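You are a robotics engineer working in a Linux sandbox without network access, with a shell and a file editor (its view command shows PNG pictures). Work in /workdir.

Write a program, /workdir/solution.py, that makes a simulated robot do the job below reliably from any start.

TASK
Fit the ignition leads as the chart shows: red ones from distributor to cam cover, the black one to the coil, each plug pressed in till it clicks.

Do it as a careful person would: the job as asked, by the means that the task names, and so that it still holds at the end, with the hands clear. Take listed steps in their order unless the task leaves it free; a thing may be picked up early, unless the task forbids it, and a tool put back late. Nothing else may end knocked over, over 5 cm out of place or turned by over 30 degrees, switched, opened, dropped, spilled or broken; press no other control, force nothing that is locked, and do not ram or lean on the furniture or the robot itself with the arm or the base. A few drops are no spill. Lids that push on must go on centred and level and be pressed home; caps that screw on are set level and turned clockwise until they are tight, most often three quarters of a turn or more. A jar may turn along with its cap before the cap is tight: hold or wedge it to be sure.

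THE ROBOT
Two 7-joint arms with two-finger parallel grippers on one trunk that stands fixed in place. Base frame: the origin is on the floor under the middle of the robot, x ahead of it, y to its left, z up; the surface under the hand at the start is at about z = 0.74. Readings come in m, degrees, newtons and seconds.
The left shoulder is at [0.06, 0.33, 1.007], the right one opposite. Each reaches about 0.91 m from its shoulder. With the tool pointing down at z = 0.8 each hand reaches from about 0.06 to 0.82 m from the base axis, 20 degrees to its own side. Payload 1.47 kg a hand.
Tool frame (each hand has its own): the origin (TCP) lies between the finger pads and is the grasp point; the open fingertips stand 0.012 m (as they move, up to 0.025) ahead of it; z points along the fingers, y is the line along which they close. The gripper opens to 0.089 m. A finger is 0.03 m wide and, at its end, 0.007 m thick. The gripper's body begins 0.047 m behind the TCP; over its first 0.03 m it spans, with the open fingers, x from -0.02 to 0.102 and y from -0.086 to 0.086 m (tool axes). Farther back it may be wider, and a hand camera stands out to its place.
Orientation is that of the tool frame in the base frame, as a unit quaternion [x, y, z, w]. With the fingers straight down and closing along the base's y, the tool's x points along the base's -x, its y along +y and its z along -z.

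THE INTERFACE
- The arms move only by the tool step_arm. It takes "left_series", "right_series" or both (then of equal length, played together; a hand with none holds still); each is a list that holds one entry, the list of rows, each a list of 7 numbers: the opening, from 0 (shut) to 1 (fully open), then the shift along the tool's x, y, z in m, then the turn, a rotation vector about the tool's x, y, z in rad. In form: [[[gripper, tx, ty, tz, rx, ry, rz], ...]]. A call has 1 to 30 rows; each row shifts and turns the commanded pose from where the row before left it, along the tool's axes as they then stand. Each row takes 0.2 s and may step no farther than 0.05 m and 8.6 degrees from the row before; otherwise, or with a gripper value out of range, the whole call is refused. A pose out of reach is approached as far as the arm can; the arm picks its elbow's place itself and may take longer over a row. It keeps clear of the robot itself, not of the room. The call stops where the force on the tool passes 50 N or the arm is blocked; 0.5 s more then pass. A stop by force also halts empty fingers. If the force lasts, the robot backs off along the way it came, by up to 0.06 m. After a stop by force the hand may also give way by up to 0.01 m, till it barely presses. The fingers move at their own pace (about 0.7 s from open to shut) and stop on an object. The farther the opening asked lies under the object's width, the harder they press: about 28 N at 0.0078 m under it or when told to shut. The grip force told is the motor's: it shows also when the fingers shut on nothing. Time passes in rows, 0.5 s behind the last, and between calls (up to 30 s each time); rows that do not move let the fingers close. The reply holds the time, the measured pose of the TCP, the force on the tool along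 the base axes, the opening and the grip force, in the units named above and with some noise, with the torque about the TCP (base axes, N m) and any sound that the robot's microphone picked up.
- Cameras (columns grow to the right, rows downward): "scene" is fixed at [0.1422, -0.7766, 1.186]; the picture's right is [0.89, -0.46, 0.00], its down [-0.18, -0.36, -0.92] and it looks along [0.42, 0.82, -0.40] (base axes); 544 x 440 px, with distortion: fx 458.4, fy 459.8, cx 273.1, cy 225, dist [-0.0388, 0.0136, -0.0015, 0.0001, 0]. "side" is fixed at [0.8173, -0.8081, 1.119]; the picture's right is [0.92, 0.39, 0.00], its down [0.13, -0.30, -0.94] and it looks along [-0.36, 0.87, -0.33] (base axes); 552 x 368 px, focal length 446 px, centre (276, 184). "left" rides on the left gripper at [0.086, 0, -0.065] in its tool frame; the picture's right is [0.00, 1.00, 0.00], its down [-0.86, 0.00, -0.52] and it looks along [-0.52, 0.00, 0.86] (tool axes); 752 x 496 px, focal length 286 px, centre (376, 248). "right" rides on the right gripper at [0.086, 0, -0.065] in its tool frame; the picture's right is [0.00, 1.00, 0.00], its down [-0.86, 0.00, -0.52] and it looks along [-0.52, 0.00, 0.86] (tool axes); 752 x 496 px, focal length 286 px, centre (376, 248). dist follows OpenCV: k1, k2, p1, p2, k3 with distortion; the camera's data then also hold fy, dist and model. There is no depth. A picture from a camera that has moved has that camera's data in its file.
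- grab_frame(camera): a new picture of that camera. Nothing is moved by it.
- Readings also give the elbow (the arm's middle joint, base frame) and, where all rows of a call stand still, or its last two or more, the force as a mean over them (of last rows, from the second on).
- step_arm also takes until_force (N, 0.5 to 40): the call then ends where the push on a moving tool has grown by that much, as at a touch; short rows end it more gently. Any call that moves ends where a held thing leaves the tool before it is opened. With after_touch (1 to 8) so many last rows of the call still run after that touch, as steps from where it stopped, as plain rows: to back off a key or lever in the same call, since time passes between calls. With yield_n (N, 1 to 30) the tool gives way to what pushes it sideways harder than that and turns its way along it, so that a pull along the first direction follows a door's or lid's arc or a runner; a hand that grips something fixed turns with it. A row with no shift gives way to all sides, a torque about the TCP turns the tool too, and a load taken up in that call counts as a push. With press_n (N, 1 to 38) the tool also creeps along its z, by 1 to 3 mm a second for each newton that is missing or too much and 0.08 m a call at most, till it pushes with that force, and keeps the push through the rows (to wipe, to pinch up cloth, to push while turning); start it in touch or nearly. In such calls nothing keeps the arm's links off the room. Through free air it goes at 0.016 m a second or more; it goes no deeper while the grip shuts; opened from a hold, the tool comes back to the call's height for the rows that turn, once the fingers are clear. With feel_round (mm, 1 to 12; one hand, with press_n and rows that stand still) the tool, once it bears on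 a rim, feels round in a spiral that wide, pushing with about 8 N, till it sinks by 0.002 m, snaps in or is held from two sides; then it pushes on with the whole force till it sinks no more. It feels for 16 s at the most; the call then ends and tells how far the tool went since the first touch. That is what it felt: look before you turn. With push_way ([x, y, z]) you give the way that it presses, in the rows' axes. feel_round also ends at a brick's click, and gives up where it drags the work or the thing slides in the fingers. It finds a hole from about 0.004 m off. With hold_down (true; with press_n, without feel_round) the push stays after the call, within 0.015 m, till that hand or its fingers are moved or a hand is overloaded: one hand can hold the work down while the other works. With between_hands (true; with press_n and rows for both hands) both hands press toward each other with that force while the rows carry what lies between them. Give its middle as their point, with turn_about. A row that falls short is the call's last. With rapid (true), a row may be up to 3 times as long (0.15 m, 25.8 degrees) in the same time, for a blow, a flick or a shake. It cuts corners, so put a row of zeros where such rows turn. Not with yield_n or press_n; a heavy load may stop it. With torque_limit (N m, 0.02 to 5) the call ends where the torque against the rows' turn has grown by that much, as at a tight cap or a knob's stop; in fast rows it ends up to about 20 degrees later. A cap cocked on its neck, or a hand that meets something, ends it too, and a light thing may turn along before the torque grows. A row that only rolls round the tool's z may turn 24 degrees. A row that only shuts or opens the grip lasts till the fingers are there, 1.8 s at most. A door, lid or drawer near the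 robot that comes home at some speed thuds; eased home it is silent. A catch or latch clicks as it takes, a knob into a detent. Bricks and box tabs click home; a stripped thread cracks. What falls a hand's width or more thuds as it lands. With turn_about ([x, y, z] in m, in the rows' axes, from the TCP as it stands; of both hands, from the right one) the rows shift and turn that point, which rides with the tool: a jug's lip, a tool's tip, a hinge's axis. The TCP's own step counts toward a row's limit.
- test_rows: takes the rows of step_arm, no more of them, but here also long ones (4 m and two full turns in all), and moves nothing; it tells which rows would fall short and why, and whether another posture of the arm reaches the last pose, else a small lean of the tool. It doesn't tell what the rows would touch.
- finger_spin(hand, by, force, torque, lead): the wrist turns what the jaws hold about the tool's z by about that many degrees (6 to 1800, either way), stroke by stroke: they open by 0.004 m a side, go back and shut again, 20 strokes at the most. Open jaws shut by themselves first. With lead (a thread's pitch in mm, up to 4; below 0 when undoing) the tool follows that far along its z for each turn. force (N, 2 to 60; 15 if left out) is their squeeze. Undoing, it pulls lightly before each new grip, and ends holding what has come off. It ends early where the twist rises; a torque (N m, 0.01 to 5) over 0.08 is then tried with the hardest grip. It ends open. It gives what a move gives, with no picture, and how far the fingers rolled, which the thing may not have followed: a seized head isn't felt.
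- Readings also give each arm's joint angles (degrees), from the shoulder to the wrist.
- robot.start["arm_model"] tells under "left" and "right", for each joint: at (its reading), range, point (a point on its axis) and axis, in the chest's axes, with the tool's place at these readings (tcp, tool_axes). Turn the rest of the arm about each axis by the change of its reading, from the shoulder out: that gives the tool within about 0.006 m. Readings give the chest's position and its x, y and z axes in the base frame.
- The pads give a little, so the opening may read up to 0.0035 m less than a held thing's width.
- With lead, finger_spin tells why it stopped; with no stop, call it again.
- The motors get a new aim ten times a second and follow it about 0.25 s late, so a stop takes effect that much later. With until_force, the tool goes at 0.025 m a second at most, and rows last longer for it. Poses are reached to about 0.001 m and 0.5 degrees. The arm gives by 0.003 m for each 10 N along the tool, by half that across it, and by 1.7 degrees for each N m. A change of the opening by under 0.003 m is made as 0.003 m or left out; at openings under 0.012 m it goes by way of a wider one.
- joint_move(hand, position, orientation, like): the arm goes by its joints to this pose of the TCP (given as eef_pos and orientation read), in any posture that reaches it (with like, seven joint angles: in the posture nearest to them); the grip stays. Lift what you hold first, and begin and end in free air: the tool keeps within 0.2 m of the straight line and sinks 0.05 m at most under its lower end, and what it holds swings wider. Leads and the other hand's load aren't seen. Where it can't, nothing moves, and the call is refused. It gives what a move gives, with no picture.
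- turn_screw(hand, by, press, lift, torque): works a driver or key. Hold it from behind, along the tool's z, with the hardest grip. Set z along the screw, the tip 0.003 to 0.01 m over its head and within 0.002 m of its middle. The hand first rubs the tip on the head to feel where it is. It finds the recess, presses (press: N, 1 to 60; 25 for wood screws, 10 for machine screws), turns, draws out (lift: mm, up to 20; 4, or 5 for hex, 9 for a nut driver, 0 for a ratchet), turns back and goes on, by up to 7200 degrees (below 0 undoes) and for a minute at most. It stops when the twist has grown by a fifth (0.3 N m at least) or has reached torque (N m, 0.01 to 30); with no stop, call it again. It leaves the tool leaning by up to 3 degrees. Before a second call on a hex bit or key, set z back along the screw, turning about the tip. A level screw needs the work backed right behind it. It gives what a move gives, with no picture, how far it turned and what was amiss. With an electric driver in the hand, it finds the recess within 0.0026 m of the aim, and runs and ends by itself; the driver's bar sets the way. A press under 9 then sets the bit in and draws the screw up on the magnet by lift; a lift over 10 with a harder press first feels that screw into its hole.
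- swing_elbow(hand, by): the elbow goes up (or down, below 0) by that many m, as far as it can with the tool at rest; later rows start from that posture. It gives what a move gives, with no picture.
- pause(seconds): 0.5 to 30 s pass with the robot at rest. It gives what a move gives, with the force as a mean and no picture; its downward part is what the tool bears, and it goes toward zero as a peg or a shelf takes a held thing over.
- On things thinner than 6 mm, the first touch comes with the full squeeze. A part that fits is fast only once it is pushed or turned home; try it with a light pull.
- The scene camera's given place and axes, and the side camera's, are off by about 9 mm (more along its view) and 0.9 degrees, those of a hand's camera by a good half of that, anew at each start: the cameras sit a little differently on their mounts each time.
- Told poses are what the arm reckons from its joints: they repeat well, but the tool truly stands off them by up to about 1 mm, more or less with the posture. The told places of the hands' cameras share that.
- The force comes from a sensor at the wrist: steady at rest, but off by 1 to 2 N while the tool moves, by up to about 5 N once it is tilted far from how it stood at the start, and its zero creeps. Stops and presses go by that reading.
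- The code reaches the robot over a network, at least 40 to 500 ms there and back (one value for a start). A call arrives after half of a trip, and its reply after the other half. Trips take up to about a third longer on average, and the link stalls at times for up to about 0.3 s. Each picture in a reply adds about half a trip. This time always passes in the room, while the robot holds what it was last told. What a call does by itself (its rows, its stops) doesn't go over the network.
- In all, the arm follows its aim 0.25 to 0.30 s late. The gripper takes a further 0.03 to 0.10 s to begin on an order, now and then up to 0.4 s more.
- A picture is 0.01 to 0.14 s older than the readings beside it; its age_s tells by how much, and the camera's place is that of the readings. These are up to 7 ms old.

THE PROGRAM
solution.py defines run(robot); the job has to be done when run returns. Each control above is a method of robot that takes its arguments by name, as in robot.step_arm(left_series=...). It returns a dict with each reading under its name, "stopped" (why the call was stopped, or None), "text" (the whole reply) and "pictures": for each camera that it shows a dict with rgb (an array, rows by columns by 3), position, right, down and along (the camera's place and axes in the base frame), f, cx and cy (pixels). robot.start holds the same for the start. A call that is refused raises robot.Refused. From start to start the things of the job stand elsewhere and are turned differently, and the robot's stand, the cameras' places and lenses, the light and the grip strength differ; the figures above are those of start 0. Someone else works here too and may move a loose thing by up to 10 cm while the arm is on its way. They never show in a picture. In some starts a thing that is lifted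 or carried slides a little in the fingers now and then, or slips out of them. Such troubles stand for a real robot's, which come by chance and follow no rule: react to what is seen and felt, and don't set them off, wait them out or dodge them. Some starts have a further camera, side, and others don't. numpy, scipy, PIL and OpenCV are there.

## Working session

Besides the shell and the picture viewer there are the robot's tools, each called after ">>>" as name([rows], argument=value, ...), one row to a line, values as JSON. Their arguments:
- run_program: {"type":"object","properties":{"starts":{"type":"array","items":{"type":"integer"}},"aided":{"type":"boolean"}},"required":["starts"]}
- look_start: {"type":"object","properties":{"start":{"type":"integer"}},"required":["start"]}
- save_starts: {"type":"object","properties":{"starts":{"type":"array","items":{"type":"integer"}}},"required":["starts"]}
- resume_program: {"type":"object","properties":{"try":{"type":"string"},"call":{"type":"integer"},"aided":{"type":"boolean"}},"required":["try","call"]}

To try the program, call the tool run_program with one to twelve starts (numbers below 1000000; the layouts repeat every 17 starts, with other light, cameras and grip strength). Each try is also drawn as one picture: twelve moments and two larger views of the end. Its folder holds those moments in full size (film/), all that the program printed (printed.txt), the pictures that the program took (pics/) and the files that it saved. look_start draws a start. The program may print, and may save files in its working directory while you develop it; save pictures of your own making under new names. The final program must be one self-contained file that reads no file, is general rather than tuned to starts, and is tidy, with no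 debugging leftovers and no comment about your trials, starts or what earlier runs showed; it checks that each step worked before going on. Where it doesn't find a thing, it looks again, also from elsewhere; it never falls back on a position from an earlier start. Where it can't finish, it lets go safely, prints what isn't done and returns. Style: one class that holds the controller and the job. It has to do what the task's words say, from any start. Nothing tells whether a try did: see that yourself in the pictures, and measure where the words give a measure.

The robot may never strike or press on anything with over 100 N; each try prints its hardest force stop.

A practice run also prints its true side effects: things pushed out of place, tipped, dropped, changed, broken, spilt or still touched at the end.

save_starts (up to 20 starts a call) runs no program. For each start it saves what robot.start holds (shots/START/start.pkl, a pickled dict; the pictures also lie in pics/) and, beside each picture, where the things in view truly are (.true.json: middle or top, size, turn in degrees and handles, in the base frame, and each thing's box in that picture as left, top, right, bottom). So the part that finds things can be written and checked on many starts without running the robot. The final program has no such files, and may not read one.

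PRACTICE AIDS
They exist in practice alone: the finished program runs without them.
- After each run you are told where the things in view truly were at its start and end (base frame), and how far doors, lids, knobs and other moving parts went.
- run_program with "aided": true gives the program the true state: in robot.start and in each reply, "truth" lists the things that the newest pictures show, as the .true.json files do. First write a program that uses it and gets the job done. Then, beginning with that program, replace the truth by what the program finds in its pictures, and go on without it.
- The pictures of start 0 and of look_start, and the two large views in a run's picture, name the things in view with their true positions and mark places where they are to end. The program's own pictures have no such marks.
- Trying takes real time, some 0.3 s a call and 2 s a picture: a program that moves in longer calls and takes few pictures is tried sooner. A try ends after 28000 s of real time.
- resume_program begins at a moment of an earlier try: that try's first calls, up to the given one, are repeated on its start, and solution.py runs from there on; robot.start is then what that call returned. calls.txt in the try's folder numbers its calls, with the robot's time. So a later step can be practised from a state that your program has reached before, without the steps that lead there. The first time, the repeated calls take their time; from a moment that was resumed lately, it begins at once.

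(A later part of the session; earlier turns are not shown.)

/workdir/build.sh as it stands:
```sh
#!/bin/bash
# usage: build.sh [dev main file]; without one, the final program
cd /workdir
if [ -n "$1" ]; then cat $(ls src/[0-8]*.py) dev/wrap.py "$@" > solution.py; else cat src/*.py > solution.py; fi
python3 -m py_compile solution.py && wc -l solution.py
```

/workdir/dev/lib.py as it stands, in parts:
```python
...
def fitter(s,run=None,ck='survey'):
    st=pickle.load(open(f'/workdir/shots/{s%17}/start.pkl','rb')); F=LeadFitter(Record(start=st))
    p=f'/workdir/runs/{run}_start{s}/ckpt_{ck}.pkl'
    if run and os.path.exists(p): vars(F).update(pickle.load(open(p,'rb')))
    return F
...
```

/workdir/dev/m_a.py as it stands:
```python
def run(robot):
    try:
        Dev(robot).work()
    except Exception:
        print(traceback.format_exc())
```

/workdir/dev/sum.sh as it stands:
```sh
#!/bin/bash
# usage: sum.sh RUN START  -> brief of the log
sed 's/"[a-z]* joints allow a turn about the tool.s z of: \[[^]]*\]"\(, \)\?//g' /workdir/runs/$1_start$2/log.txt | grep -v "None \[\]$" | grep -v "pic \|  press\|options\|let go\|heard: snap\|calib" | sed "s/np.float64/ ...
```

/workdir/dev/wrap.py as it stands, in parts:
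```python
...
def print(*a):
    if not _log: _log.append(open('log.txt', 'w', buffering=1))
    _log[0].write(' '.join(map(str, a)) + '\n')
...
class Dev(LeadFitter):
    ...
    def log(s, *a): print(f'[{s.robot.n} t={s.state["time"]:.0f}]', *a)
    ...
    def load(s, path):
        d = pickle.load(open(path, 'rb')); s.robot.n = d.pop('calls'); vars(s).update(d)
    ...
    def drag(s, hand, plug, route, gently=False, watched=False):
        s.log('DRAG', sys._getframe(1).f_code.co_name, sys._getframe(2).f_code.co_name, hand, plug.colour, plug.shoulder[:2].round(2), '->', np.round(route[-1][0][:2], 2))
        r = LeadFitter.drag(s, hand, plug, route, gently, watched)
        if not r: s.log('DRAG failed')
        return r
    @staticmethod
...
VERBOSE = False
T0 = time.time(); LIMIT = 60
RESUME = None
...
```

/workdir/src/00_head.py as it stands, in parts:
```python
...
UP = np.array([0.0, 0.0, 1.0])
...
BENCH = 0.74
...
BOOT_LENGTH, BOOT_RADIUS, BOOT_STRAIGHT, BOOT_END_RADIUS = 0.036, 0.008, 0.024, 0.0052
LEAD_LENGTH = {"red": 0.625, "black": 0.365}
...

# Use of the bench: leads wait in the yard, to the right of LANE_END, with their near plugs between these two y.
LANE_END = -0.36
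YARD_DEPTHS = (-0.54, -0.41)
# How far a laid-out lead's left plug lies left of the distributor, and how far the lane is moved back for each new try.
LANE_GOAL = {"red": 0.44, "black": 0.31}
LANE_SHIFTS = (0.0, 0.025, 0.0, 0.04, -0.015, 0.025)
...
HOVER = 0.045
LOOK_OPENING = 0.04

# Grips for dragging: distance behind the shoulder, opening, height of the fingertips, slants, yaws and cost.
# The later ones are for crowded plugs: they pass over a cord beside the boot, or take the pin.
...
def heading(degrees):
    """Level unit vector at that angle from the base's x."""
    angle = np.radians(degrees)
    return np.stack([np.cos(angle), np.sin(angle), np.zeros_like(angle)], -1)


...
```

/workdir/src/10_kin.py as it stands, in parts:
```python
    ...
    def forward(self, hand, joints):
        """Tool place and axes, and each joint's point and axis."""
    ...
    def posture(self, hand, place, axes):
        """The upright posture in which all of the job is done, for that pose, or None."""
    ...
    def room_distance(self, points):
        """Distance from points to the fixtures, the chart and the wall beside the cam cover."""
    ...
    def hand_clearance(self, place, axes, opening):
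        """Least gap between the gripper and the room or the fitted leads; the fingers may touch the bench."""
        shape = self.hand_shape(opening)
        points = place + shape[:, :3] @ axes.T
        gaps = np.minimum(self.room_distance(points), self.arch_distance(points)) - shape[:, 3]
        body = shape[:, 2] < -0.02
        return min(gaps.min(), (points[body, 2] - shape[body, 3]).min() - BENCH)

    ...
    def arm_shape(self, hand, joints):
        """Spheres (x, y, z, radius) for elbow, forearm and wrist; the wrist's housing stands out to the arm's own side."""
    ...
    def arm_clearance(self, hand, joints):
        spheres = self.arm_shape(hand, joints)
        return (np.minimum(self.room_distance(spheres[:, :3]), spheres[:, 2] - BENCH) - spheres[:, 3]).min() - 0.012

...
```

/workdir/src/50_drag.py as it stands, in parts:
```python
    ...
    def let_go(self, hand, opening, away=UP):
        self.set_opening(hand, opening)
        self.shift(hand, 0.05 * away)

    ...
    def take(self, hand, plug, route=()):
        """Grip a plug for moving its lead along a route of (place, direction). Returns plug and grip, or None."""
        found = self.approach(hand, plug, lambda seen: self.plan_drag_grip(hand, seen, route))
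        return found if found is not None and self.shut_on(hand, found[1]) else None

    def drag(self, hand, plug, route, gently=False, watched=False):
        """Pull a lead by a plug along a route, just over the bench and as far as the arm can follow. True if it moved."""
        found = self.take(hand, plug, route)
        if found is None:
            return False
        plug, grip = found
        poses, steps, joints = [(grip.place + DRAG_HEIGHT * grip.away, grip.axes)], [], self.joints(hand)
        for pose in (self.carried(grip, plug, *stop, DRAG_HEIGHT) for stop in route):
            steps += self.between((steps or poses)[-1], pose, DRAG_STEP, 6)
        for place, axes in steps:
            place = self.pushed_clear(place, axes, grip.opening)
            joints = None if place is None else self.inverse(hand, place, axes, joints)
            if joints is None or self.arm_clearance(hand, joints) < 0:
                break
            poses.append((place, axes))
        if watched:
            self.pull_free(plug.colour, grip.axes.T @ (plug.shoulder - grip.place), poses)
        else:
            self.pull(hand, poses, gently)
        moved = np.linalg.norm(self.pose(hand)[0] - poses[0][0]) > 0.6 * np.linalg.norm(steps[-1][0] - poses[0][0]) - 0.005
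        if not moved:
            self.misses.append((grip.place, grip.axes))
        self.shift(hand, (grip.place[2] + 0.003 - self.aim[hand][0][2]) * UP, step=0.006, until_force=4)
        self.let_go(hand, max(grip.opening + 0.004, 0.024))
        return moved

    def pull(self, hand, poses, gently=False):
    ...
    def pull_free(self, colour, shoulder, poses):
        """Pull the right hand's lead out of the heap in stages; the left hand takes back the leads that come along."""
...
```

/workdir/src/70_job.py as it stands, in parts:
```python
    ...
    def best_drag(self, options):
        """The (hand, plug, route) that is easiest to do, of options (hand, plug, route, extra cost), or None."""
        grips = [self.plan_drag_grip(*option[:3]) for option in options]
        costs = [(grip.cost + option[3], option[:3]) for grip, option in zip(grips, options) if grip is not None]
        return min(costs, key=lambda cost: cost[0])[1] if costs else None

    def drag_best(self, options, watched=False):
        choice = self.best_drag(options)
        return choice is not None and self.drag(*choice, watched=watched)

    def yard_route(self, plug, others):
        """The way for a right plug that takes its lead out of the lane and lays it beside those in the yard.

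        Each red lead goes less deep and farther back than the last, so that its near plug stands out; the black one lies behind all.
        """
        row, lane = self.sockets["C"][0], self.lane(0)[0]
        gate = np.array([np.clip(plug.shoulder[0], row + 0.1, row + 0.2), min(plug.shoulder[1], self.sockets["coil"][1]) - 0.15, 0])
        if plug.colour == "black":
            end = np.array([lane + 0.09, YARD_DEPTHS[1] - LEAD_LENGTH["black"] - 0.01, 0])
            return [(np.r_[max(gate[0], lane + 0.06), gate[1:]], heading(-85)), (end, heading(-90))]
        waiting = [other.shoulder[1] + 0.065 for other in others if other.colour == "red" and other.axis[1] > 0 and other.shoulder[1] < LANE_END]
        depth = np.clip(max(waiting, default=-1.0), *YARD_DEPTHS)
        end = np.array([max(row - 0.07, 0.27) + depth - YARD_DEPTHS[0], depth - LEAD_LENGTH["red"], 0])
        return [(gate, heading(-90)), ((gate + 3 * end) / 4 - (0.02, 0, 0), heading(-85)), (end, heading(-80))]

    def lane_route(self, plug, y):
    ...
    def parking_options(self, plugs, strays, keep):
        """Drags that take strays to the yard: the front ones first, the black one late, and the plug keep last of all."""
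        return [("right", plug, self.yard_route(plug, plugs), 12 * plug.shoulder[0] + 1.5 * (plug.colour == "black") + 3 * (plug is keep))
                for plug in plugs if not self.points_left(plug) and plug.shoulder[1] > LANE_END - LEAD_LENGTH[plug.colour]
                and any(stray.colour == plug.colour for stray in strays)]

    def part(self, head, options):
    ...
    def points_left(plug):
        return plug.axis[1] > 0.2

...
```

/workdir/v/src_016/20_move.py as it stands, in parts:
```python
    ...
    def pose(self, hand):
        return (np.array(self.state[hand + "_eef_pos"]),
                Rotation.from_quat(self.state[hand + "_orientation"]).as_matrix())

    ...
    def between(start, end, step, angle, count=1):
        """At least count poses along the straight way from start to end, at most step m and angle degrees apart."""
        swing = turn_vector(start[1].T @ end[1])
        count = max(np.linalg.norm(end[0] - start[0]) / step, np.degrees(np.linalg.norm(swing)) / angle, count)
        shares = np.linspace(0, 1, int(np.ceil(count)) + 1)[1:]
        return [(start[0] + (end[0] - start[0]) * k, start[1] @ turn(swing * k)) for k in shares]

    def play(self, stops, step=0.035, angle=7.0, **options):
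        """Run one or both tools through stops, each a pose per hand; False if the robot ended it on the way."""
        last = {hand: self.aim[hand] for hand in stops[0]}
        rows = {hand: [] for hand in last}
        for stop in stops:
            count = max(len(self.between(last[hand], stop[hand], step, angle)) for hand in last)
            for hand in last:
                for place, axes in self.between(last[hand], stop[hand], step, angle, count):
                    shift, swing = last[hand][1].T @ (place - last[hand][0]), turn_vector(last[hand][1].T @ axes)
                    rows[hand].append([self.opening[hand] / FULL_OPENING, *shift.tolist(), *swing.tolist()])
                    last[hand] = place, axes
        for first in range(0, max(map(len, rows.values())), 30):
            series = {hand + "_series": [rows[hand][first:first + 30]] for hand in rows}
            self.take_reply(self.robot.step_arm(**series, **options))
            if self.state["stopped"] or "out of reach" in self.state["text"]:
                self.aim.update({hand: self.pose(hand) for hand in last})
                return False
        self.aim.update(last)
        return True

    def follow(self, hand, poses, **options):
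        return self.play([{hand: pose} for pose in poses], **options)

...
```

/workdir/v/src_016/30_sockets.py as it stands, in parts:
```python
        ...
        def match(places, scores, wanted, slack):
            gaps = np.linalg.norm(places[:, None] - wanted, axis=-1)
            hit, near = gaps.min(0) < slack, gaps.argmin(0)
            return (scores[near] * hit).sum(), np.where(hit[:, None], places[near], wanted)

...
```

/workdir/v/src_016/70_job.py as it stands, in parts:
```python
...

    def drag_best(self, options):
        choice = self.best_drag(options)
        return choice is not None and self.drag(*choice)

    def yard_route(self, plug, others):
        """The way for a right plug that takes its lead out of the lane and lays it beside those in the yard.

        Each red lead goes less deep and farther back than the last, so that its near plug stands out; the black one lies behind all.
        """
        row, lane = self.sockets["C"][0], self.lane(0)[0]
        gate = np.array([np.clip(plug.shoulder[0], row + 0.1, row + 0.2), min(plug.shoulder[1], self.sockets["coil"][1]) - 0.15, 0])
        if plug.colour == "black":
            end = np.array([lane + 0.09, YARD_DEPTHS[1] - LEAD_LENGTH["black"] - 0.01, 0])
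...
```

View /workdir/v/arms.png

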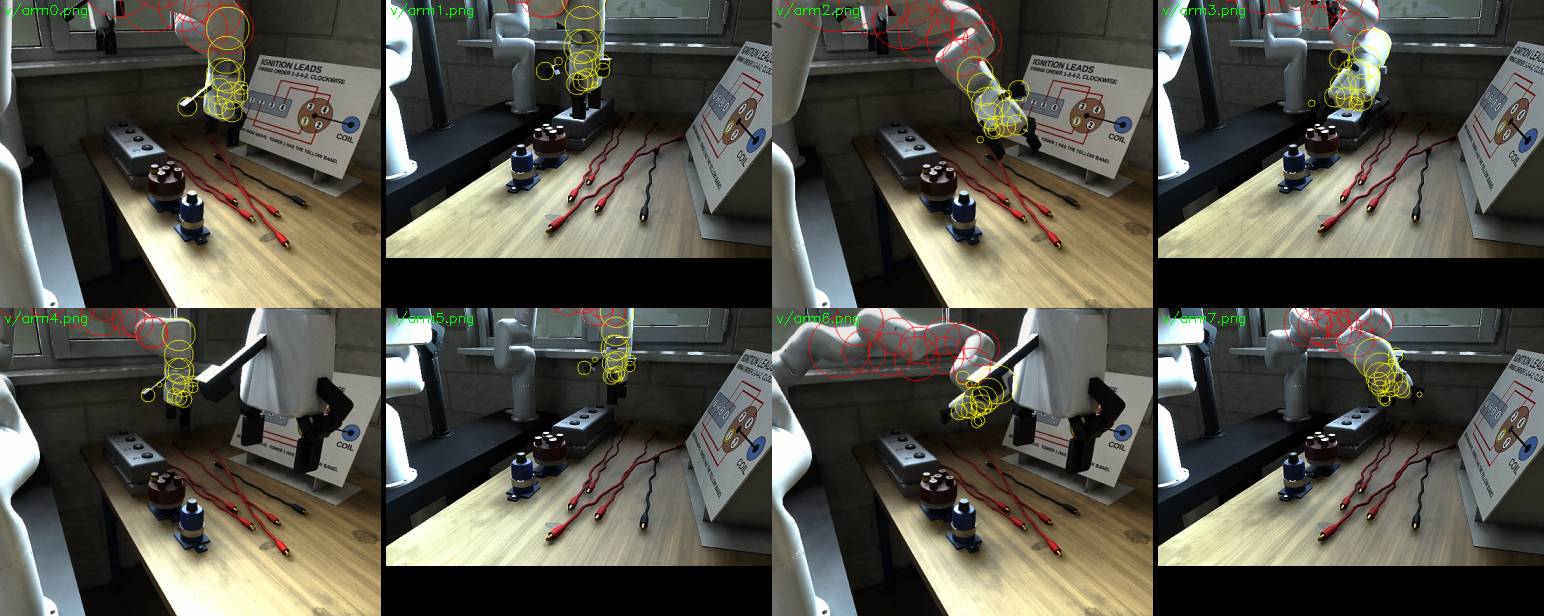

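```bash
cd /workdir; cat > dev/t24.py <<'E'
exec(open('/workdir/dev/lib.py').read())
F=fitter(50,'017')
j=np.radians([-4,49,2,71,28,94,-113])
p,a,pts,ax=F.forward('left',j); print(p)
s=F.arm_shape('left',j)
print(F.arm_clearance('left',j),F.hand_clearance(p,a,0.016)); print(np.c_[s,F.room_distance(s[:,:3])-s[:,3]]); print(F.sockets['S1'])
E
python3 dev/t24.py; cat > dev/t25.py <<'E'
exec(open('/workdir/dev/lib.py').read())
import re
rows=[]
for d in sorted(glob.glob('runs/017_start*')):
    run,s=re.match(r'runs/(\d+)_start(\d+)',d).groups(); s=int(s); F=fitter(s,run,'S1'); F.fitted=[]
    if not F.sockets: F=fitter(s,run)
    for p in sorted(glob.glob(d+'/view_*.pkl')):
        v=pickle.load(open(p,'rb')); h=v['hand']; pl,ax=v['pose']
        for dz in (0,-0.05):
            if dz and pl[2]>0.87: continue
            j=F.posture(h,pl+dz*UP,ax)
            if j is None: continue
            rows.append((F.arm_clearance(h,j),s,h,p[-7:-4],dz,v['caller'][-4:],pl.round(2)))
rows.sort(key=lambda r:r[0])
for r in rows[:40]: print(np.round(r[0],3),*r[1:])
E
python3 dev/t25.py; grep -n "leant\|blocked" runs/017_start50/log.txt | cut -c1-300
```

```text
[0.596  0.2326 0.8371]
-0.02404784196998318 0.03909990281287587
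[[ 0.315   0.3461  1.1596  0.08    0.0687]
 [ 0.3904  0.3509  1.2054  0.06    0.0839]
 [ 0.382   0.3487  1.1388  0.055   0.0864]
 [ 0.4491  0.3513  1.118   0.055   0.0699]
 [ 0.5161  0.354   1.0972  0.055   0.055 ]
 [ 0.477   0.3536  1.1555  0.046   0.0951]
 [ 0.529   0.3553  1.1255  0.046   0.0812]
 [ 0.5896  0.3573  1.0905  0.046   0.0576]
 [ 0.6502  0.3592  1.0556  0.046   0.042 ]
 [ 0.5498  0.3994  1.084   0.046   0.0208]
 [ 0.5904  0.4094  1.0548  0.046  -0.0055]
 [ 0.6337  0.4108  1.0298  0.046  -0.012 ]]
[0.4773 0.2897 0.84  ]
-0.014 38 left 003 0 ['survey', 'survey', 'look_down', 'look'] [0.36 0.24 0.98]
0.001 42 left 006 0 ['survey', 'survey', 'measure_sockets', 'look'] [0.33 0.17 0.95]
0.021 42 left 003 0 ['survey', 'survey', 'measure_sockets', 'look'] [0.33 0.14 0.96]
0.021 42 left 004 0 ['survey', 'survey', 'measure_sockets', 'look'] [0.33 0.19 0.96]
0.032 35 left 006 0 ['survey', 'survey', 'measure_sockets', 'look'] [0.38 0.18 0.95]
0.039 50 right 076 -0.05 ['take_both_ends', 'pick_up', 'measure_tilt', 'measure_tilt'] [ 0.64 -0.18  0.81]
0.042 37 left 066 -0.05 ['take_both_ends', 'pick_up', 'measure_tilt', 'measure_tilt'] [0.66 0.31 0.81]
0.044 36 right 101 -0.05 ['take_both_ends', 'pick_up', 'measure_tilt', 'measure_tilt'] [ 0.58 -0.18  0.81]
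0.045 39 left 084 0 ['fit_lead', '<genexpr>', 'seat', 'seat'] [0.5  0.29 0.93]
0.045 42 left 095 0 ['fit_lead', '<genexpr>', 'seat', 'seat'] [0.35 0.3  0.93]
0.046 35 left 004 0 ['survey', 'survey', 'measure_sockets', 'look'] [0.38 0.2  0.96]
0.046 35 left 003 0 ['survey', 'survey', 'measure_sockets', 'look'] [0.37 0.15 0.96]
0.047 41 left 104 0 ['fit_lead', '<genexpr>', 'seat', 'seat'] [0.45 0.29 0.93]
0.047 40 left 077 0 ['fit_lead', '<genexpr>', 'seat', 'seat'] [0.49 0.29 0.93]
0.047 50 left 078 0 ['fit_lead', '<genexpr>', 'seat', 'seat'] [0.5  0.29 0.93]
0.047 36 right 082 -0.05 ['take_both_ends', 'pick_up', 'measure_tilt', 'measure_tilt'] [ 0.6  -0.18  0.81]
0.048 43 right 075 -0.05 ['take_both_ends', 'pick_up', 'measure_tilt', 'measure_tilt'] [ 0.6  -0.19  0.81]
0.048 45 left 095 0 ['fit_lead', '<genexpr>', 'seat', 'seat'] [0.45 0.29 0.93]
0.048 37 left 072 0 ['fit_lead', '<genexpr>', 'seat', 'seat'] [0.45 0.3  0.93]
0.048 38 left 087 0 ['fit_lead', '<genexpr>', 'seat', 'seat'] [0.45 0.29 0.93]
0.049 49 left 134 -0.05 ['take_both_ends', 'pick_up', 'measure_tilt', 'measure_tilt'] [0.58 0.22 0.81]
0.049 40 left 001 0 ['survey', 'survey', 'look_down', 'look'] [0.36 0.32 1.02]
0.049 35 left 082 0 ['fit_lead', '<genexpr>', 'seat', 'seat'] [0.4  0.29 0.93]
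0.049 41 left 001 0 ['survey', 'survey', 'look_down', 'look'] [0.36 0.32 1.02]
0.05 50 left 001 0 ['survey', 'survey', 'look_down', 'look'] [0.36 0.32 1.02]
0.05 39 right 141 -0.05 ['take_both_ends', 'pick_up', 'measure_tilt', 'measure_tilt'] [ 0.58 -0.23  0.81]
0.05 40 right 075 -0.05 ['take_both_ends', 'pick_up', 'measure_tilt', 'measure_tilt'] [ 0.72 -0.22  0.81]
0.05 36 right 139 -0.05 ['take_both_ends', 'pick_up', 'measure_tilt', 'measure_tilt'] [ 0.58 -0.18  0.81]
0.05 39 left 001 0 ['survey', 'survey', 'look_down', 'look'] [0.36 0.32 1.02]
0.05 35 left 001 0 ['survey', 'survey', 'look_down', 'look'] [0.36 0.32 1.02]
0.05 37 left 001 0 ['survey', 'survey', 'look_down', 'look'] [0.36 0.32 1.02]
0.05 45 left 001 0 ['survey', 'survey', 'look_down', 'look'] [0.36 0.32 1.02]
0.051 38 left 001 0 ['survey', 'survey', 'look_down', 'look'] [0.36 0.32 1.02]
0.051 50 right 144 -0.05 ['take_both_ends', 'pick_up', 'measure_tilt', 'measure_tilt'] [ 0.58 -0.24  0.81]
0.051 43 right 095 -0.05 ['take_both_ends', 'pick_up', 'measure_tilt', 'measure_tilt'] [ 0.58 -0.18  0.81]
0.051 42 left 001 0 ['survey', 'survey', 'look_down', 'look'] [0.36 0.32 1.02]
0.051 43 right 135 -0.05 ['take_both_ends', 'pick_up', 'measure_tilt', 'measure_tilt'] [ 0.57 -0.18  0.81]
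0.052 36 left 084 0 ['fit_lead', '<genexpr>', 'seat', 'seat'] [0.5  0.34 0.93]
0.052 50 right 096 -0.05 ['take_both_ends', 'pick_up', 'measure_tilt', 'measure_tilt'] [ 0.58 -0.23  0.81]
0.052 39 right 101 -0.05 ['take_both_ends', 'pick_up', 'measure_tilt', 'measure_tilt'] [ 0.58 -0.23  0.81]
55:   [98 t=161.9] step_arm stopped in row 7 (left hand): the arm was blocked (forearm on something outside); the commanded pose is now the measured one ['the left forearm leant on something, up to 49 N', 'hardest press of base, trunk or arm so far: 41 N', 'stops so far: 1', 'stopped in row 7 (left 
57:   [100 t=164.9] step_arm None ['the left forearm leant on something, up to 13 N', 'hardest press of base, trunk or arm so far: 41 N', 'stops so far: 1']
58:   [101 t=165.9] step_arm stopped in row 2 (left hand): the arm was blocked; the commanded pose is now the measured one ['the left forearm leant on something, up to 16 N', 'hardest press of base, trunk or arm so far: 41 N', 'stops so far: 2', 'stopped in row 2 (left hand): the arm was blocked; th
59:   [102 t=167.3] step_arm stopped in row 3 (left hand): the arm was blocked; the commanded pose is now the measured one ['the left forearm leant on something, up to 36 N', 'hardest press of base, trunk or arm so far: 41 N', 'stops so far: 3', 'stopped in row 3 (left hand): the arm was blocked; th
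```

```bash
cd /workdir; cat > dev/t27.py <<'E'
exec(open('/workdir/dev/lib.py').read())
for s,n in ((38,3),(42,6),(42,3)):
    F=fitter(s,'017','S1'); F.fitted=[]
    v=pickle.load(open(f'runs/017_start{s}/view_{n:03d}.pkl','rb')); j=F.posture('left',*v['pose']); sp=F.arm_shape('left',j)
    print(np.degrees(j).round(),F.sockets['S1']); print(np.c_[sp,F.room_distance(sp[:,:3])-sp[:,3]])
E
python3 dev/t27.py; dev/sum.sh 017 41 200 | head -60
```

```text
[ 23. -58.  -0. 169. -18.  42.  34.] [0.4282 0.2905 0.84  ]
[[-0.1425  0.4171  1.2071  0.08   -0.0016]
 [-0.0803  0.3912  1.2645  0.06    0.0443]
 [-0.0784  0.39    1.1973  0.055   0.0506]
 [-0.0144  0.3628  1.1874  0.055   0.0777]
 [ 0.0496  0.3356  1.1776  0.055   0.1049]
 [ 0.0057  0.3545  1.229   0.046   0.095 ]
 [ 0.0573  0.3326  1.2077  0.046   0.117 ]
 [ 0.1175  0.3069  1.1828  0.046   0.1426]
 [ 0.1777  0.2812  1.1579  0.046   0.1592]
 [ 0.1154  0.3595  1.2078  0.046   0.09  ]
 [ 0.1631  0.3495  1.1929  0.046   0.1   ]
 [ 0.2061  0.3312  1.1751  0.046   0.1183]]
[ 34. -36.  -0. 153.  -6.  57.  36.] [0.3282 0.291  0.84  ]
[[-0.0493  0.4026  1.2742  0.08    0.0134]
 [ 0.0114  0.3623  1.3242  0.06    0.0737]
 [ 0.0075  0.3649  1.2571  0.055   0.0761]
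 [ 0.0642  0.3272  1.24    0.055   0.1138]
 [ 0.1209  0.2895  1.223   0.055   0.1515]
 [ 0.0858  0.3129  1.2791  0.046   0.1371]
 [ 0.1304  0.2833  1.252   0.046   0.1667]
 [ 0.1824  0.2487  1.2204  0.046   0.2013]
 [ 0.2344  0.2142  1.1888  0.046   0.2322]
 [ 0.1895  0.3038  1.2383  0.046   0.1463]
 [ 0.2325  0.2871  1.2166  0.046   0.1629]
 [ 0.2697  0.2624  1.194   0.046   0.1876]]
[ 34. -29.   0. 145.   1.  64. -56.] [0.3282 0.291  0.84  ]
[[-0.0184  0.3834  1.2891  0.08    0.0326]
 [ 0.041   0.3428  1.3404  0.06    0.0932]
 [ 0.0381  0.3448  1.2733  0.055   0.0962]
 [ 0.0945  0.3062  1.2574  0.055   0.1348]
 [ 0.151   0.2676  1.2416  0.055   0.1734]
 [ 0.1153  0.292   1.2969  0.046   0.158 ]
 [ 0.1599  0.2615  1.2708  0.046   0.1885]
 [ 0.2119  0.2259  1.2403  0.046   0.2241]
 [ 0.2639  0.1904  1.2098  0.046   0.2597]
 [ 0.2176  0.2826  1.2527  0.046   0.1674]
 [ 0.2603  0.2655  1.2308  0.046   0.1845]
 [ 0.2975  0.2401  1.209   0.046   0.2099]]
[24 t=51] CHECKPOINT survey calls 24
[28 t=54] scan [(r,0.58,-0.36,-84),(r,0.59,0.35,90),(r,0.55,0.37,90),(r,0.66,-0.27,-72),(r,0.51,0.26,96),(b,0.69,-0.24,-84),(r,0.55,-0.26,-90),(b,0.68,0.12,90),(r,0.49,0.43,96),(r,0.5,-0.2,-90)]
[28 t=54] DRAG drag_best lay_out right red [ 0.5 -0.2] -> [ 0.35 -1.16]
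[31 t=62] approach right red [ 0.4975 -0.199 ] moved 2
[39 t=74] take right True [ 0.4964 -0.1836  0.7637] dz 2.4 open 0.027 lift 0.0 lean 0 cost 1.47 -> 0.0165
[40 t=74]   watch [ 0.5  -0.18] [(r,0.59,0.35,90),(r,0.55,0.37,90),(r,0.51,0.26,96),(b,0.68,0.12,90),(r,0.49,0.43,96)]
[42 t=76]   watch [ 0.51 -0.28] [(r,0.59,0.35,90),(r,0.55,0.37,90),(r,0.51,0.26,96),(b,0.68,0.12,90)]
[44 t=79]   watch [ 0.51 -0.4 ] [(r,0.59,0.35,90),(r,0.55,0.37,90),(r,0.51,0.26,96),(r,0.5,0.21,90),(b,0.68,0.12,90)]
[46 t=82]   watch [ 0.48 -0.52] [(r,0.59,0.35,90),(r,0.55,0.37,90),(r,0.51,0.26,96),(b,0.68,0.12,90),(r,0.5,0.09,90)]
[48 t=85]   watch [ 0.45 -0.64] [(r,0.59,0.35,90),(r,0.55,0.37,90),(r,0.52,0.26,96),(b,0.68,0.12,90),(r,0.49,-0.03,84)]
[50 t=88]   watch [ 0.42 -0.77] [(r,0.59,0.35,90),(r,0.55,0.37,90),(r,0.52,0.26,96),(b,0.68,0.12,90),(r,0.48,-0.15,84)]
[52 t=90]   watch [ 0.39 -0.89] [(r,0.59,0.35,90),(r,0.55,0.37,90),(r,0.51,0.26,96),(b,0.68,0.12,90)]
[54 t=93]   watch [ 0.37 -0.96] [(r,0.59,0.35,90),(r,0.55,0.37,90),(r,0.52,0.26,96),(b,0.68,0.12,90)]
[63 t=108] scan [(r,0.58,-0.36,-84),(r,0.59,0.35,90),(r,0.55,0.37,90),(r,0.66,-0.27,-72),(r,0.51,0.26,96),(b,0.69,-0.24,-90),(r,0.54,-0.26,-96),(b,0.68,0.12,90),(r,0.45,-0.35,78)]
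[63 t=108] DRAG drag_best lay_out right red [ 0.54 -0.26] -> [ 0.35 -1.16]
[66 t=116] approach right red [ 0.5441 -0.2569] moved 1
[73 t=126] take right True [ 0.5452 -0.239   0.7682] dz 1.7 open 0.021 lift 0.0 lean 40 cost 1.3 -> 0.0159
[74 t=126]   watch [ 0.55 -0.24] [(r,0.59,0.35,90),(r,0.55,0.37,90),(r,0.52,0.26,96),(b,0.68,0.12,90)]
[76 t=129]   watch [ 0.54 -0.34] [(r,0.59,0.35,90),(r,0.55,0.27,90),(r,0.52,0.26,96),(b,0.68,0.12,90)]
[78 t=132]   watch [ 0.52 -0.46] [(r,0.59,0.35,90),(r,0.52,0.26,96),(r,0.56,0.15,90),(b,0.68,0.12,90)]
[80 t=134]   watch [ 0.49 -0.58] [(r,0.59,0.35,90),(r,0.52,0.26,96),(b,0.68,0.12,90),(r,0.55,0.03,78)]
[82 t=137]   watch [ 0.45 -0.7 ] [(r,0.59,0.35,90),(b,0.68,0.12,90),(r,0.52,0.16,90),(r,0.52,-0.09,78)]
[82 t=137] DRAG take_back pull_free left red [0.52 0.16] -> [0.54 0.29]
[85 t=143] approach left red [0.5155 0.163 ] moved 1
[93 t=155] take left True [0.5265 0.1462 0.7736] dz 2.4 open 0.035 lift 0.0 lean 44 cost 2.11 -> 0.0157
[100 t=171]   watch [ 0.45 -0.7 ] [(r,0.59,0.35,90),(r,0.54,0.29,90),(b,0.68,0.12,90),(r,0.52,-0.09,78)]
[102 t=174]   watch [ 0.42 -0.81] [(r,0.59,0.35,90),(r,0.54,0.29,90),(b,0.68,0.12,90)]
[104 t=177]   watch [ 0.38 -0.93] [(r,0.59,0.35,90),(r,0.54,0.29,96),(b,0.68,0.12,90)]
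[106 t=179]   watch [ 0.36 -1.05] [(r,0.59,0.35,90),(r,0.54,0.29,96),(b,0.68,0.12,90)]
[108 t=182]   watch [ 0.35 -1.12] [(r,0.59,0.35,90),(r,0.54,0.29,90),(b,0.68,0.12,90)]
[117 t=197] scan [(r,0.59,0.35,90),(r,0.57,-0.34,-90),(r,0.54,0.29,96),(r,0.66,-0.27,-72),(b,0.69,-0.24,-90),(b,0.68,0.12,90),(r,0.45,-0.35,78),(r,0.44,-0.52,78)]
[117 t=197] DRAG drag_best lay_out right red [ 0.57 -0.34] -> [ 0.44 -1.08]
[120 t=204] approach right red [ 0.5735 -0.339 ] moved 1
[125 t=212] take right True [ 0.5726 -0.3178  0.7678] dz 2.0 open 0.027 lift 0.0 lean 40 cost 0.0 -> 0.0165
[126 t=212]   watch [ 0.57 -0.32] [(r,0.59,0.35,90),(r,0.54,0.29,96),(b,0.68,0.12,90)]
[128 t=215]   watch [ 0.57 -0.4 ] [(r,0.59,0.35,90),(r,0.55,0.2,90),(b,0.68,0.12,90)]
[130 t=217]   watch [ 0.56 -0.51] [(r,0.59,0.35,90),(b,0.68,0.12,90),(r,0.55,0.09,90)]
[132 t=220]   watch [ 0.53 -0.63] [(r,0.59,0.35,90),(b,0.68,0.12,90),(r,0.55,-0.02,84)]
[134 t=223]   watch [ 0.5  -0.75] [(r,0.59,0.35,90),(b,0.68,0.12,90),(r,0.55,-0.14,84)]
[136 t=226]   watch [ 0.46 -0.86] [(r,0.59,0.35,90),(b,0.68,0.12,90)]
[138 t=229]   watch [ 0.44 -0.99] [(r,0.59,0.35,90),(b,0.68,0.12,90)]
[140 t=231]   watch [ 0.44 -1.06] [(r,0.59,0.35,90),(b,0.68,0.12,90)]
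[149 t=245] scan [(r,0.59,0.35,90),(r,0.66,-0.27,-72),(r,0.49,-0.46,84),(b,0.69,-0.24,-90),(b,0.67,0.12,96),(r,0.45,-0.35,78),(r,0.44,-0.52,78)]
[149 t=245] DRAG drag_best lay_out right red [ 0.66 -0.27] -> [ 0.48 -1.03]
[152 t=252] approach right red [ 0.6555 -0.2744] moved 1
[160 t=263] take right True [ 0.649  -0.2561  0.7678] dz 1.8 open 0.027 lift 0.0 lean 40 cost 0.0 -> 0.0165
[161 t=263]   watch [ 0.65 -0.26] [(r,0.59,0.35,90),(b,0.68,0.12,90)]
[163 t=266]   watch [ 0.63 -0.34] [(r,0.59,0.26,96),(b,0.68,0.12,90)]
[165 t=269]   watch [ 0.61 -0.45] [(r,0.59,0.16,90),(b,0.68,0.12,90)]
[167 t=272]   watch [ 0.58 -0.56] [(b,0.68,0.12,90),(r,0.6,0.04,84)]
[169 t=274]   watch [ 0.54 -0.68] [(b,0.67,0.12,90),(r,0.59,-0.07,84)]
[171 t=277]   watch [ 0.51 -0.79] [(b,0.68,0.12,90)]
[173 t=280]   watch [ 0.49 -0.9 ] [(b,0.67,0.12,90)]
[175 t=283]   watch [ 0.48 -1.01] [(b,0.68,0.12,90)]
[184 t=295] scan [(r,0.53,-0.41,84),(r,0.49,-0.46,84),(b,0.69,-0.24,-90),(b,0.68,0.12,90),(r,0.45,-0.35,78),(r,0.44,-0.52,78)]
[184 t=295] DRAG drag_best lay_out right black [ 0.69 -0.24] -> [ 0.69 -0.78]
[188 t=304] approach right black [ 0.6915 -0.245 ] moved 1
[193 t=313] take right True [ 0.6875 -0.2283  0.7704] dz 1.0 open 0.027 lift 0.0 lean 22 cost 1.17 -> 0.0159
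[194 t=313]   watch [ 0.69 -0.23] [(b,0.68,0.12,90)]
[196 t=315]   watch [ 0.67 -0.31] [(b,0.67,0.03,84)]
```

```bash
cd /workdir; python3 dev/t23.py 017; python3 dev/t23.py 016; cat dev/t23.py
```

```text
start35 P b b b P P P tail L | F L | F L | F L | F L | All five leads are fitted.
start36 P b P P P L tail L | F L | F L | F L | F L | All five leads are fitted.
start37 P P P b P | F L | F L | F L | F L | All five leads are fitted.
start38 P P P P b tail L | F L | F L | F L | F L | All five leads are fitted.
start39 P P b P b P L P | F L | F L | F L | F L | All five leads are fitted.
start40 P b ? b ? ? b P b b P P L | F L | F L tail L | F L | F L | All five leads are fitted.
start41 P P b P P P F L part ! part | F L XX P tail ! | P F L | F THUD L tail L | Stopped: no red lead could be laid out Not fitted: red lead T4 to S4
start42 P P b P ? ? stir P b b L | F L | F L | F L | F L | All five leads are fitted.
start43 P P P P tail L | F L | F L | F L | F L | All five leads are fitted.
start45 P P P b b b b b P P tail L | F L | F L | F L | F L | All five leads are fitted.
start49 P P P P b b P F L part | F L . | F L | F L | F L | All five leads are fitted.
start50 P b SLIP ! b ! b b b P P P | F L | F L tail L | F L . | F L | All five leads are fitted.
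start34 P P P P P P | F L | F L | F L | F L |
start35 P P P tail | F L | F L | F L part | F L |
start36 P P P P F L | F L | F L | F L | F L |
start37 P P P P F L part | F L | F L | F L | F L |
start38 P P P P L P L | F L | F L | F L | F L |
start39 
start40 P P ! P ! stir P F L part part | P ! F ! stir SLIP F L XX XX XX XX XX XX
start41 P P P P P F L part part | F L part | F L | F L | stir F L |
start42 P P P P F L part | F L | F L | F L | F L |
start43 P P P P tail XX XX XX XX XX tail XX
start45 P P P THUD P | F L | F L | F L |
start46 P P P P L | F L | F L | F L | F L |
import re,sys,glob,ast,numpy as np
for d in sorted(glob.glob(f'runs/{sys.argv[1]}_start*')):
    out=[];n=0
    for l in open(d+'/log.txt'):
        if 'DRAG failed' in l: out.append('!')
        elif 'NO GRIP' in l: out.append('?')
        elif 'DRAG' in l:
            y=float(l.split('->')[1].strip(' []\n').split()[1]); 
            out.append('b' if 'take_back' in l else 'part' if ' part ' in l else 'stir' if 'stir' in l else 'L' if ' left ' in l else 'P' if y<-0.6 else 'F' if y>0 else 'tail')
        elif 'CHECKPOINT S' in l or 'CHECKPOINT C' in l: out.append('|')
        elif 'FAILED TRY' in l: out.append('XX')
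        elif 'probe False' in l: out.append('.')
        elif 'thud' in l: out.append('THUD')
        elif 'heard: pop' in l: out.append('POP')
        elif 'left the tool' in l: out.append('SLIP')
        elif 'Stopped' in l or 'Not fitted' in l or 'All five' in l or 'Error' in l: out.append(l.strip()[:60])
    print(d[-7:],' '.join(out))
```

```bash
cd /workdir; cp -r src v/src_017b; python3 - <<'E'
import re
def sub(f,a,b):
    s=open(f).read(); assert s.count(a)==1,(f,a,s.count(a)); open(f,'w').write(s.replace(a,b))
sub('src/10_kin.py',"- spheres[:, 3]).min() - 0.012","- spheres[:, 3]).min() - ARM_MARGIN")
sub('src/00_head.py',"LOOK_OPENING = 0.04\n","LOOK_OPENING = 0.04\nARM_MARGIN = 0.016\n")
sub('src/00_head.py','''# Use of the bench: leads wait in the yard, to the right of LANE_END, with their near plugs between these two y.
LANE_END = -0.36
YARD_DEPTHS = (-0.54, -0.41)
''','''# Use of the bench: leads wait in the yard, to the right of LANE_END, with their near plugs between these two y.
LANE_END = -0.36
YARD_DEPTHS = (-0.54, -0.41)
YARD_PITCH = 0.065
''')
sub('src/20_move.py','''        """Run one or both tools through stops, each a pose per hand; False if the robot ended it on the way."""
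        last = {hand: self.aim[hand] for hand in stops[0]}
        rows = {hand: [] for hand in last}
''','''        """Run one or both tools through stops, each a pose per hand; False if the robot ended it on the way."""
        begun = {hand: self.aim[hand] for hand in stops[0]}
        if self.run_rows(stops, step, angle, options):
            return True
        if "blocked" in str(self.state["stopped"]):
            self.run_rows([{hand: self.between(self.aim[hand], begun[hand], 0.03, 10)[0] for hand in begun}], step, angle, {})
        return False

    def run_rows(self, stops, step, angle, options):
        last = {hand: self.aim[hand] for hand in stops[0]}
        rows = {hand: [] for hand in last}
''')
sub('src/20_move.py','''each a pose per hand; False if the robot ended it on the way."""''','''each a pose per hand. False if that ended early; a blocked arm backs off."""''')
sub('src/50_drag.py','''        """Pull a lead by a plug along a route, just over the bench and as far as the arm can follow. True if it moved."""
        found = self.take(hand, plug, route)
        if found is None:
            return False
        plug, grip = found
''','''        """Pull a lead by a plug along a route, just over the bench and as far as the arm can follow.

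        Returns the plug as it was put down, or None if it got less than most of the way.
        """
        found = self.take(hand, plug, route)
        if found is None:
            return None
        plug, grip = found
        shoulder, axis = grip.axes.T @ (plug.shoulder - grip.place), grip.axes.T @ plug.axis
''')
sub('src/50_drag.py','''self.pull_free(plug.colour, grip.axes.T @ (plug.shoulder - grip.place), poses)''','''self.pull_free(plug.colour, shoulder, poses)''')
sub('src/50_drag.py','''        self.let_go(hand, max(grip.opening + 0.004, 0.024))
        return moved
''','''        place, axes = self.pose(hand)
        self.let_go(hand, max(grip.opening + 0.004, 0.024))
        laid = np.r_[(place + axes @ shoulder)[:2], BENCH + BOOT_RADIUS]
        return Record(colour=plug.colour, shoulder=laid, axis=axes @ axis, views=[]) if moved else None
''')
sub('src/70_job.py','''    def drag_best(self, options, watched=False):
        choice = self.best_drag(options)
        return choice is not None and self.drag(*choice, watched=watched)
''','''    def drag_best(self, options):
        choice = self.best_drag(options)
        return choice and self.drag(*choice)

    def park(self, options):
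        """Do the easiest of these drags to the yard, the last part with a new grip if the first doesn't reach so far."""
        choice = self.best_drag(options)
        laid = choice and self.drag(*choice, watched=True)
        if laid and laid.shoulder[1] > choice[2][-1][0][1] + 0.06:
            self.drag("right", laid, [stop for stop in choice[2] if stop[0][1] < laid.shoulder[1] - 0.05], watched=True)
        return laid
''')
sub('src/70_job.py','''        waiting = [other.shoulder[1] + 0.065 for other in others if other.colour == "red" and other.axis[1] > 0 and other.shoulder[1] < LANE_END]
        depth = np.clip(max(waiting, default=-1.0), *YARD_DEPTHS)
        end = np.array([max(row - 0.07, 0.27) + depth - YARD_DEPTHS[0], depth - LEAD_LENGTH["red"], 0])
        return [(gate, heading(-90)), ((gate + 3 * end) / 4 - (0.02, 0, 0), heading(-85)), (end, heading(-80))]
''','''        waiting = [other.shoulder[1] for other in others if other.colour == "red" and other.axis[1] > 0 and other.shoulder[1] < LANE_END + 0.05]
        step = max(YARD_PITCH * len(waiting), np.clip(max(waiting, default=-1.0) + YARD_PITCH, *YARD_DEPTHS) - YARD_DEPTHS[0])
        end = np.array([max(row - 0.07, 0.27) + step, min(YARD_DEPTHS[0] + step, YARD_DEPTHS[1]) - LEAD_LENGTH["red"], 0])
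        bends = [(gate, heading(-90)), ((gate + 3 * end) / 4 - (0.02, 0, 0), heading(-85))] if gate[1] > end[1] + 0.1 else []
        return bends + [(end, heading(-80))]
''')
sub('src/70_job.py','''        """Drags that take strays to the yard: the front ones first, the black one late, and the plug keep last of all."""
        return [("right", plug, self.yard_route(plug, plugs), 12 * plug.shoulder[0] + 1.5 * (plug.colour == "black") + 3 * (plug is keep))
                for plug in plugs if not self.points_left(plug) and plug.shoulder[1] > LANE_END - LEAD_LENGTH[plug.colour]
                and any(stray.colour == plug.colour for stray in strays)]
''','''        """Drags that take strays to the yard: the front ones first, the black one late, and the plug keep last of all."""
        return [("right", plug, self.yard_route(plug, plugs), 12 * plug.shoulder[0] + 1.5 * (plug.colour == "black") + 3 * (plug is keep))
                for plug in plugs if not self.points_left(plug) and plug.shoulder[1] > LANE_END - LEAD_LENGTH[plug.colour] - 0.01
                and any(stray.colour == plug.colour for stray in strays)]
''')
E
grep -n "parking_options" src/*.py
```

```text
src/70_job.py:81:    def parking_options(self, plugs, strays, keep):
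src/70_job.py:118:                done = self.drag_best(self.parking_options(plugs, strays, None), watched=True)
src/70_job.py:125:                done = self.part(head, self.parking_options(plugs, strays, tail))
```

```bash
cd /workdir; python3 - <<'E'
def sub(f,a,b):
    s=open(f).read(); assert s.count(a)==1,(f,a,s.count(a)); open(f,'w').write(s.replace(a,b))
sub('src/70_job.py','''        return [("right", plug, self.yard_route(plug, plugs), 12 * plug.shoulder[0] + 1.5 * (plug.colour == "black") + 3 * (plug is keep))
                for plug in plugs if not self.points_left(plug) and plug.shoulder[1] > LANE_END - LEAD_LENGTH[plug.colour] - 0.01
                and any(stray.colour == plug.colour for stray in strays)]
''','''        def may_end_a_stray(plug):
            return any(stray is plug or stray.colour == plug.colour and stray.shoulder[1] > plug.shoulder[1] + 0.15 for stray in strays)

        return [("right", plug, self.yard_route(plug, plugs), 12 * plug.shoulder[0] + 1.5 * (plug.colour == "black") + 3 * (plug is keep))
                for plug in plugs if not self.points_left(plug) and may_end_a_stray(plug)
                and plug.shoulder[1] > LANE_END - LEAD_LENGTH[plug.colour] - 0.01]
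''')
sub('src/70_job.py','done = self.drag_best(self.parking_options(plugs, strays, None), watched=True)','done = self.park(self.parking_options(plugs, strays, None))')
sub('dev/wrap.py','''        if not r: s.log('DRAG failed')''','''        if not r: s.log('DRAG failed')
        else: s.log('  laid', r.shoulder[:2].round(2))''')
E
sed -n 30,135p src/70_job.py
```

```text
        if thorough:
            row, middle = self.sockets["C"][:2]
            views += [self.look_down("right", row + x, y, 0.34) for x, y in ((0.03, -0.85), (0.15, -0.55), (0.15, middle - 0.05))]
        return self.plugs_in([view for view in views if view is not None])

    def best_drag(self, options):
        """The (hand, plug, route) that is easiest to do, of options (hand, plug, route, extra cost), or None."""
        grips = [self.plan_drag_grip(*option[:3]) for option in options]
        costs = [(grip.cost + option[3], option[:3]) for grip, option in zip(grips, options) if grip is not None]
        return min(costs, key=lambda cost: cost[0])[1] if costs else None

    def drag_best(self, options):
        choice = self.best_drag(options)
        return choice and self.drag(*choice)

    def park(self, options):
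        """Do the easiest of these drags to the yard, the last part with a new grip if the first doesn't reach so far."""
        choice = self.best_drag(options)
        laid = choice and self.drag(*choice, watched=True)
        if laid and laid.shoulder[1] > choice[2][-1][0][1] + 0.06:
            self.drag("right", laid, [stop for stop in choice[2] if stop[0][1] < laid.shoulder[1] - 0.05], watched=True)
        return laid

    def yard_route(self, plug, others):
        """The way for a right plug that takes its lead out of the lane and lays it beside those in the yard.

        Each red lead goes less deep and farther back than the last, so that its near plug stands out; the black one lies behind all.
        """
        row, lane = self.sockets["C"][0], self.lane(0)[0]
        gate = np.array([np.clip(plug.shoulder[0], row + 0.1, row + 0.2), min(plug.shoulder[1], self.sockets["coil"][1]) - 0.15, 0])
        if plug.colour == "black":
            end = np.array([lane + 0.09, YARD_DEPTHS[1] - LEAD_LENGTH["black"] - 0.01, 0])
            return [(np.r_[max(gate[0], lane + 0.06), gate[1:]], heading(-85)), (end, heading(-90))]
        waiting = [other.shoulder[1] for other in others if other.colour == "red" and other.axis[1] > 0 and other.shoulder[1] < LANE_END + 0.05]
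        step = max(YARD_PITCH * len(waiting), np.clip(max(waiting, default=-1.0) + YARD_PITCH, *YARD_DEPTHS) - YARD_DEPTHS[0])
        end = np.array([max(row - 0.07, 0.27) + step, min(YARD_DEPTHS[0] + step, YARD_DEPTHS[1]) - LEAD_LENGTH["red"], 0])
        bends = [(gate, heading(-90)), ((gate + 3 * end) / 4 - (0.02, 0, 0), heading(-85))] if gate[1] > end[1] + 0.1 else []
        return bends + [(end, heading(-80))]

    def lane_route(self, plug, y):
        """The way for a left plug that pulls its lead along the lane, up to y."""
        entry = np.clip(plug.shoulder[1] + 0.08, self.sockets["coil"][1] - 0.1, y)
        return [(self.lane(entry), heading(85)), (self.lane(y), heading(90))]

    def return_route(self, plug):
        """A U-turn, after which the plug leads the other way."""
        side, (x, y) = np.sign(plug.axis[1]), plug.shoulder[:2]
        x = min(max(x, self.lane(0)[0] - 0.1), self.lane(0)[0] + 0.02)
        return [(np.array([x + out, y - side * back, 0]), heading(side * way))
                for out, back, way in ((0.02, 0.02, 20), (0.05, 0.14, -40), (0.04, 0.32, -60))]

    def parking_options(self, plugs, strays, keep):
        """Drags that take strays to the yard: the front ones first, the black one late, and the plug keep last of all."""
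        def may_end_a_stray(plug):
            return any(stray is plug or stray.colour == plug.colour and stray.shoulder[1] > plug.shoulder[1] + 0.15 for stray in strays)

        return [("right", plug, self.yard_route(plug, plugs), 12 * plug.shoulder[0] + 1.5 * (plug.colour == "black") + 3 * (plug is keep))
                for plug in plugs if not self.points_left(plug) and may_end_a_stray(plug)
                and plug.shoulder[1] > LANE_END - LEAD_LENGTH[plug.colour] - 0.01]

    def part(self, head, options):
        """Hold one lead by its left plug while another, which has hooked onto it, is pulled away. True if that moved."""
        choice = self.best_drag(options)
        found = choice and self.take("left", head)
        if not found:
            return False
        moved = self.drag(*choice, gently=True)
        self.let_go("left", max(found[1].opening + 0.004, 0.024), found[1].away)
        return moved

    def stir(self, plugs, awkward):
        """When the plain moves fail: take any of the awkward plugs to the yard, or turn its lead round. True if one moved."""
        options = [(hand, plug, self.return_route(plug), 1) for plug in awkward for hand in SIDE]
        options += [("right", plug, self.yard_route(plug, plugs), 0) for plug in awkward
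                    if not self.points_left(plug) and plug.shoulder[1] > LANE_END - 0.2]
        return self.drag_best([(hand, plug, route, extra + 3 * (plug.shoulder[1] < LANE_END)) for hand, plug, route, extra in options])

    def lay_out(self, colour, afresh):
        """Get one lead of that colour to lie straight and alone in the lane, afresh even if it does; returns its left plug."""
        goal, handover = self.sockets["C"][1] + np.array([LANE_GOAL[colour], 0.17])
        fetched, failures = False, 0
        for _ in range(45):
            plugs = self.scan(thorough=failures > 0)
            heads = [plug for plug in plugs if plug.colour == colour and self.points_left(plug)]
            head = max(heads, key=lambda plug: plug.shoulder[1], default=None)
            tail = head and self.mate(head, plugs)
            strays = [plug for plug in plugs if plug.shoulder[1] > LANE_END and plug is not head and plug is not tail]
            handed = head is not None and head.shoulder[1] > handover - 0.06
            if failures % 3 == 2:
                done = self.stir(plugs, strays or [plug for plug in plugs if plug.colour == colour])
            elif strays and not (fetched and handed) and failures < 6:
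                done = self.park(self.parking_options(plugs, strays, None))
            elif not handed:
                fetched = done = self.drag_best([("right", plug, self.lane_route(plug, handover), -12 * plug.shoulder[:2].sum())
                                                 for plug in heads])
            elif head.shoulder[1] < goal - 0.04 or self.plan_fit_grip("left", head) is None:
                done = self.drag("left", head, self.lane_route(head, goal))
            elif strays and failures < 6:
                done = self.part(head, self.parking_options(plugs, strays, tail))
            elif tail is not None and (afresh or not self.within_reach(tail)):
                done = self.drag("right", tail, [(self.lane(goal - LEAD_LENGTH[colour] - 0.07), heading(-90))])
                afresh = False
            elif tail is not None:
                self.rest("right")
                return head
            else:
```

```bash
cd /workdir; sed -i 's/T0 = time.time(); LIMIT = 60/T0 = time.time(); LIMIT = 90/' dev/wrap.py; ./build.sh dev/m_a.py; python3 -m pyflakes solution.py 2>/dev/null | head
```

```text
1543 solution.py
```

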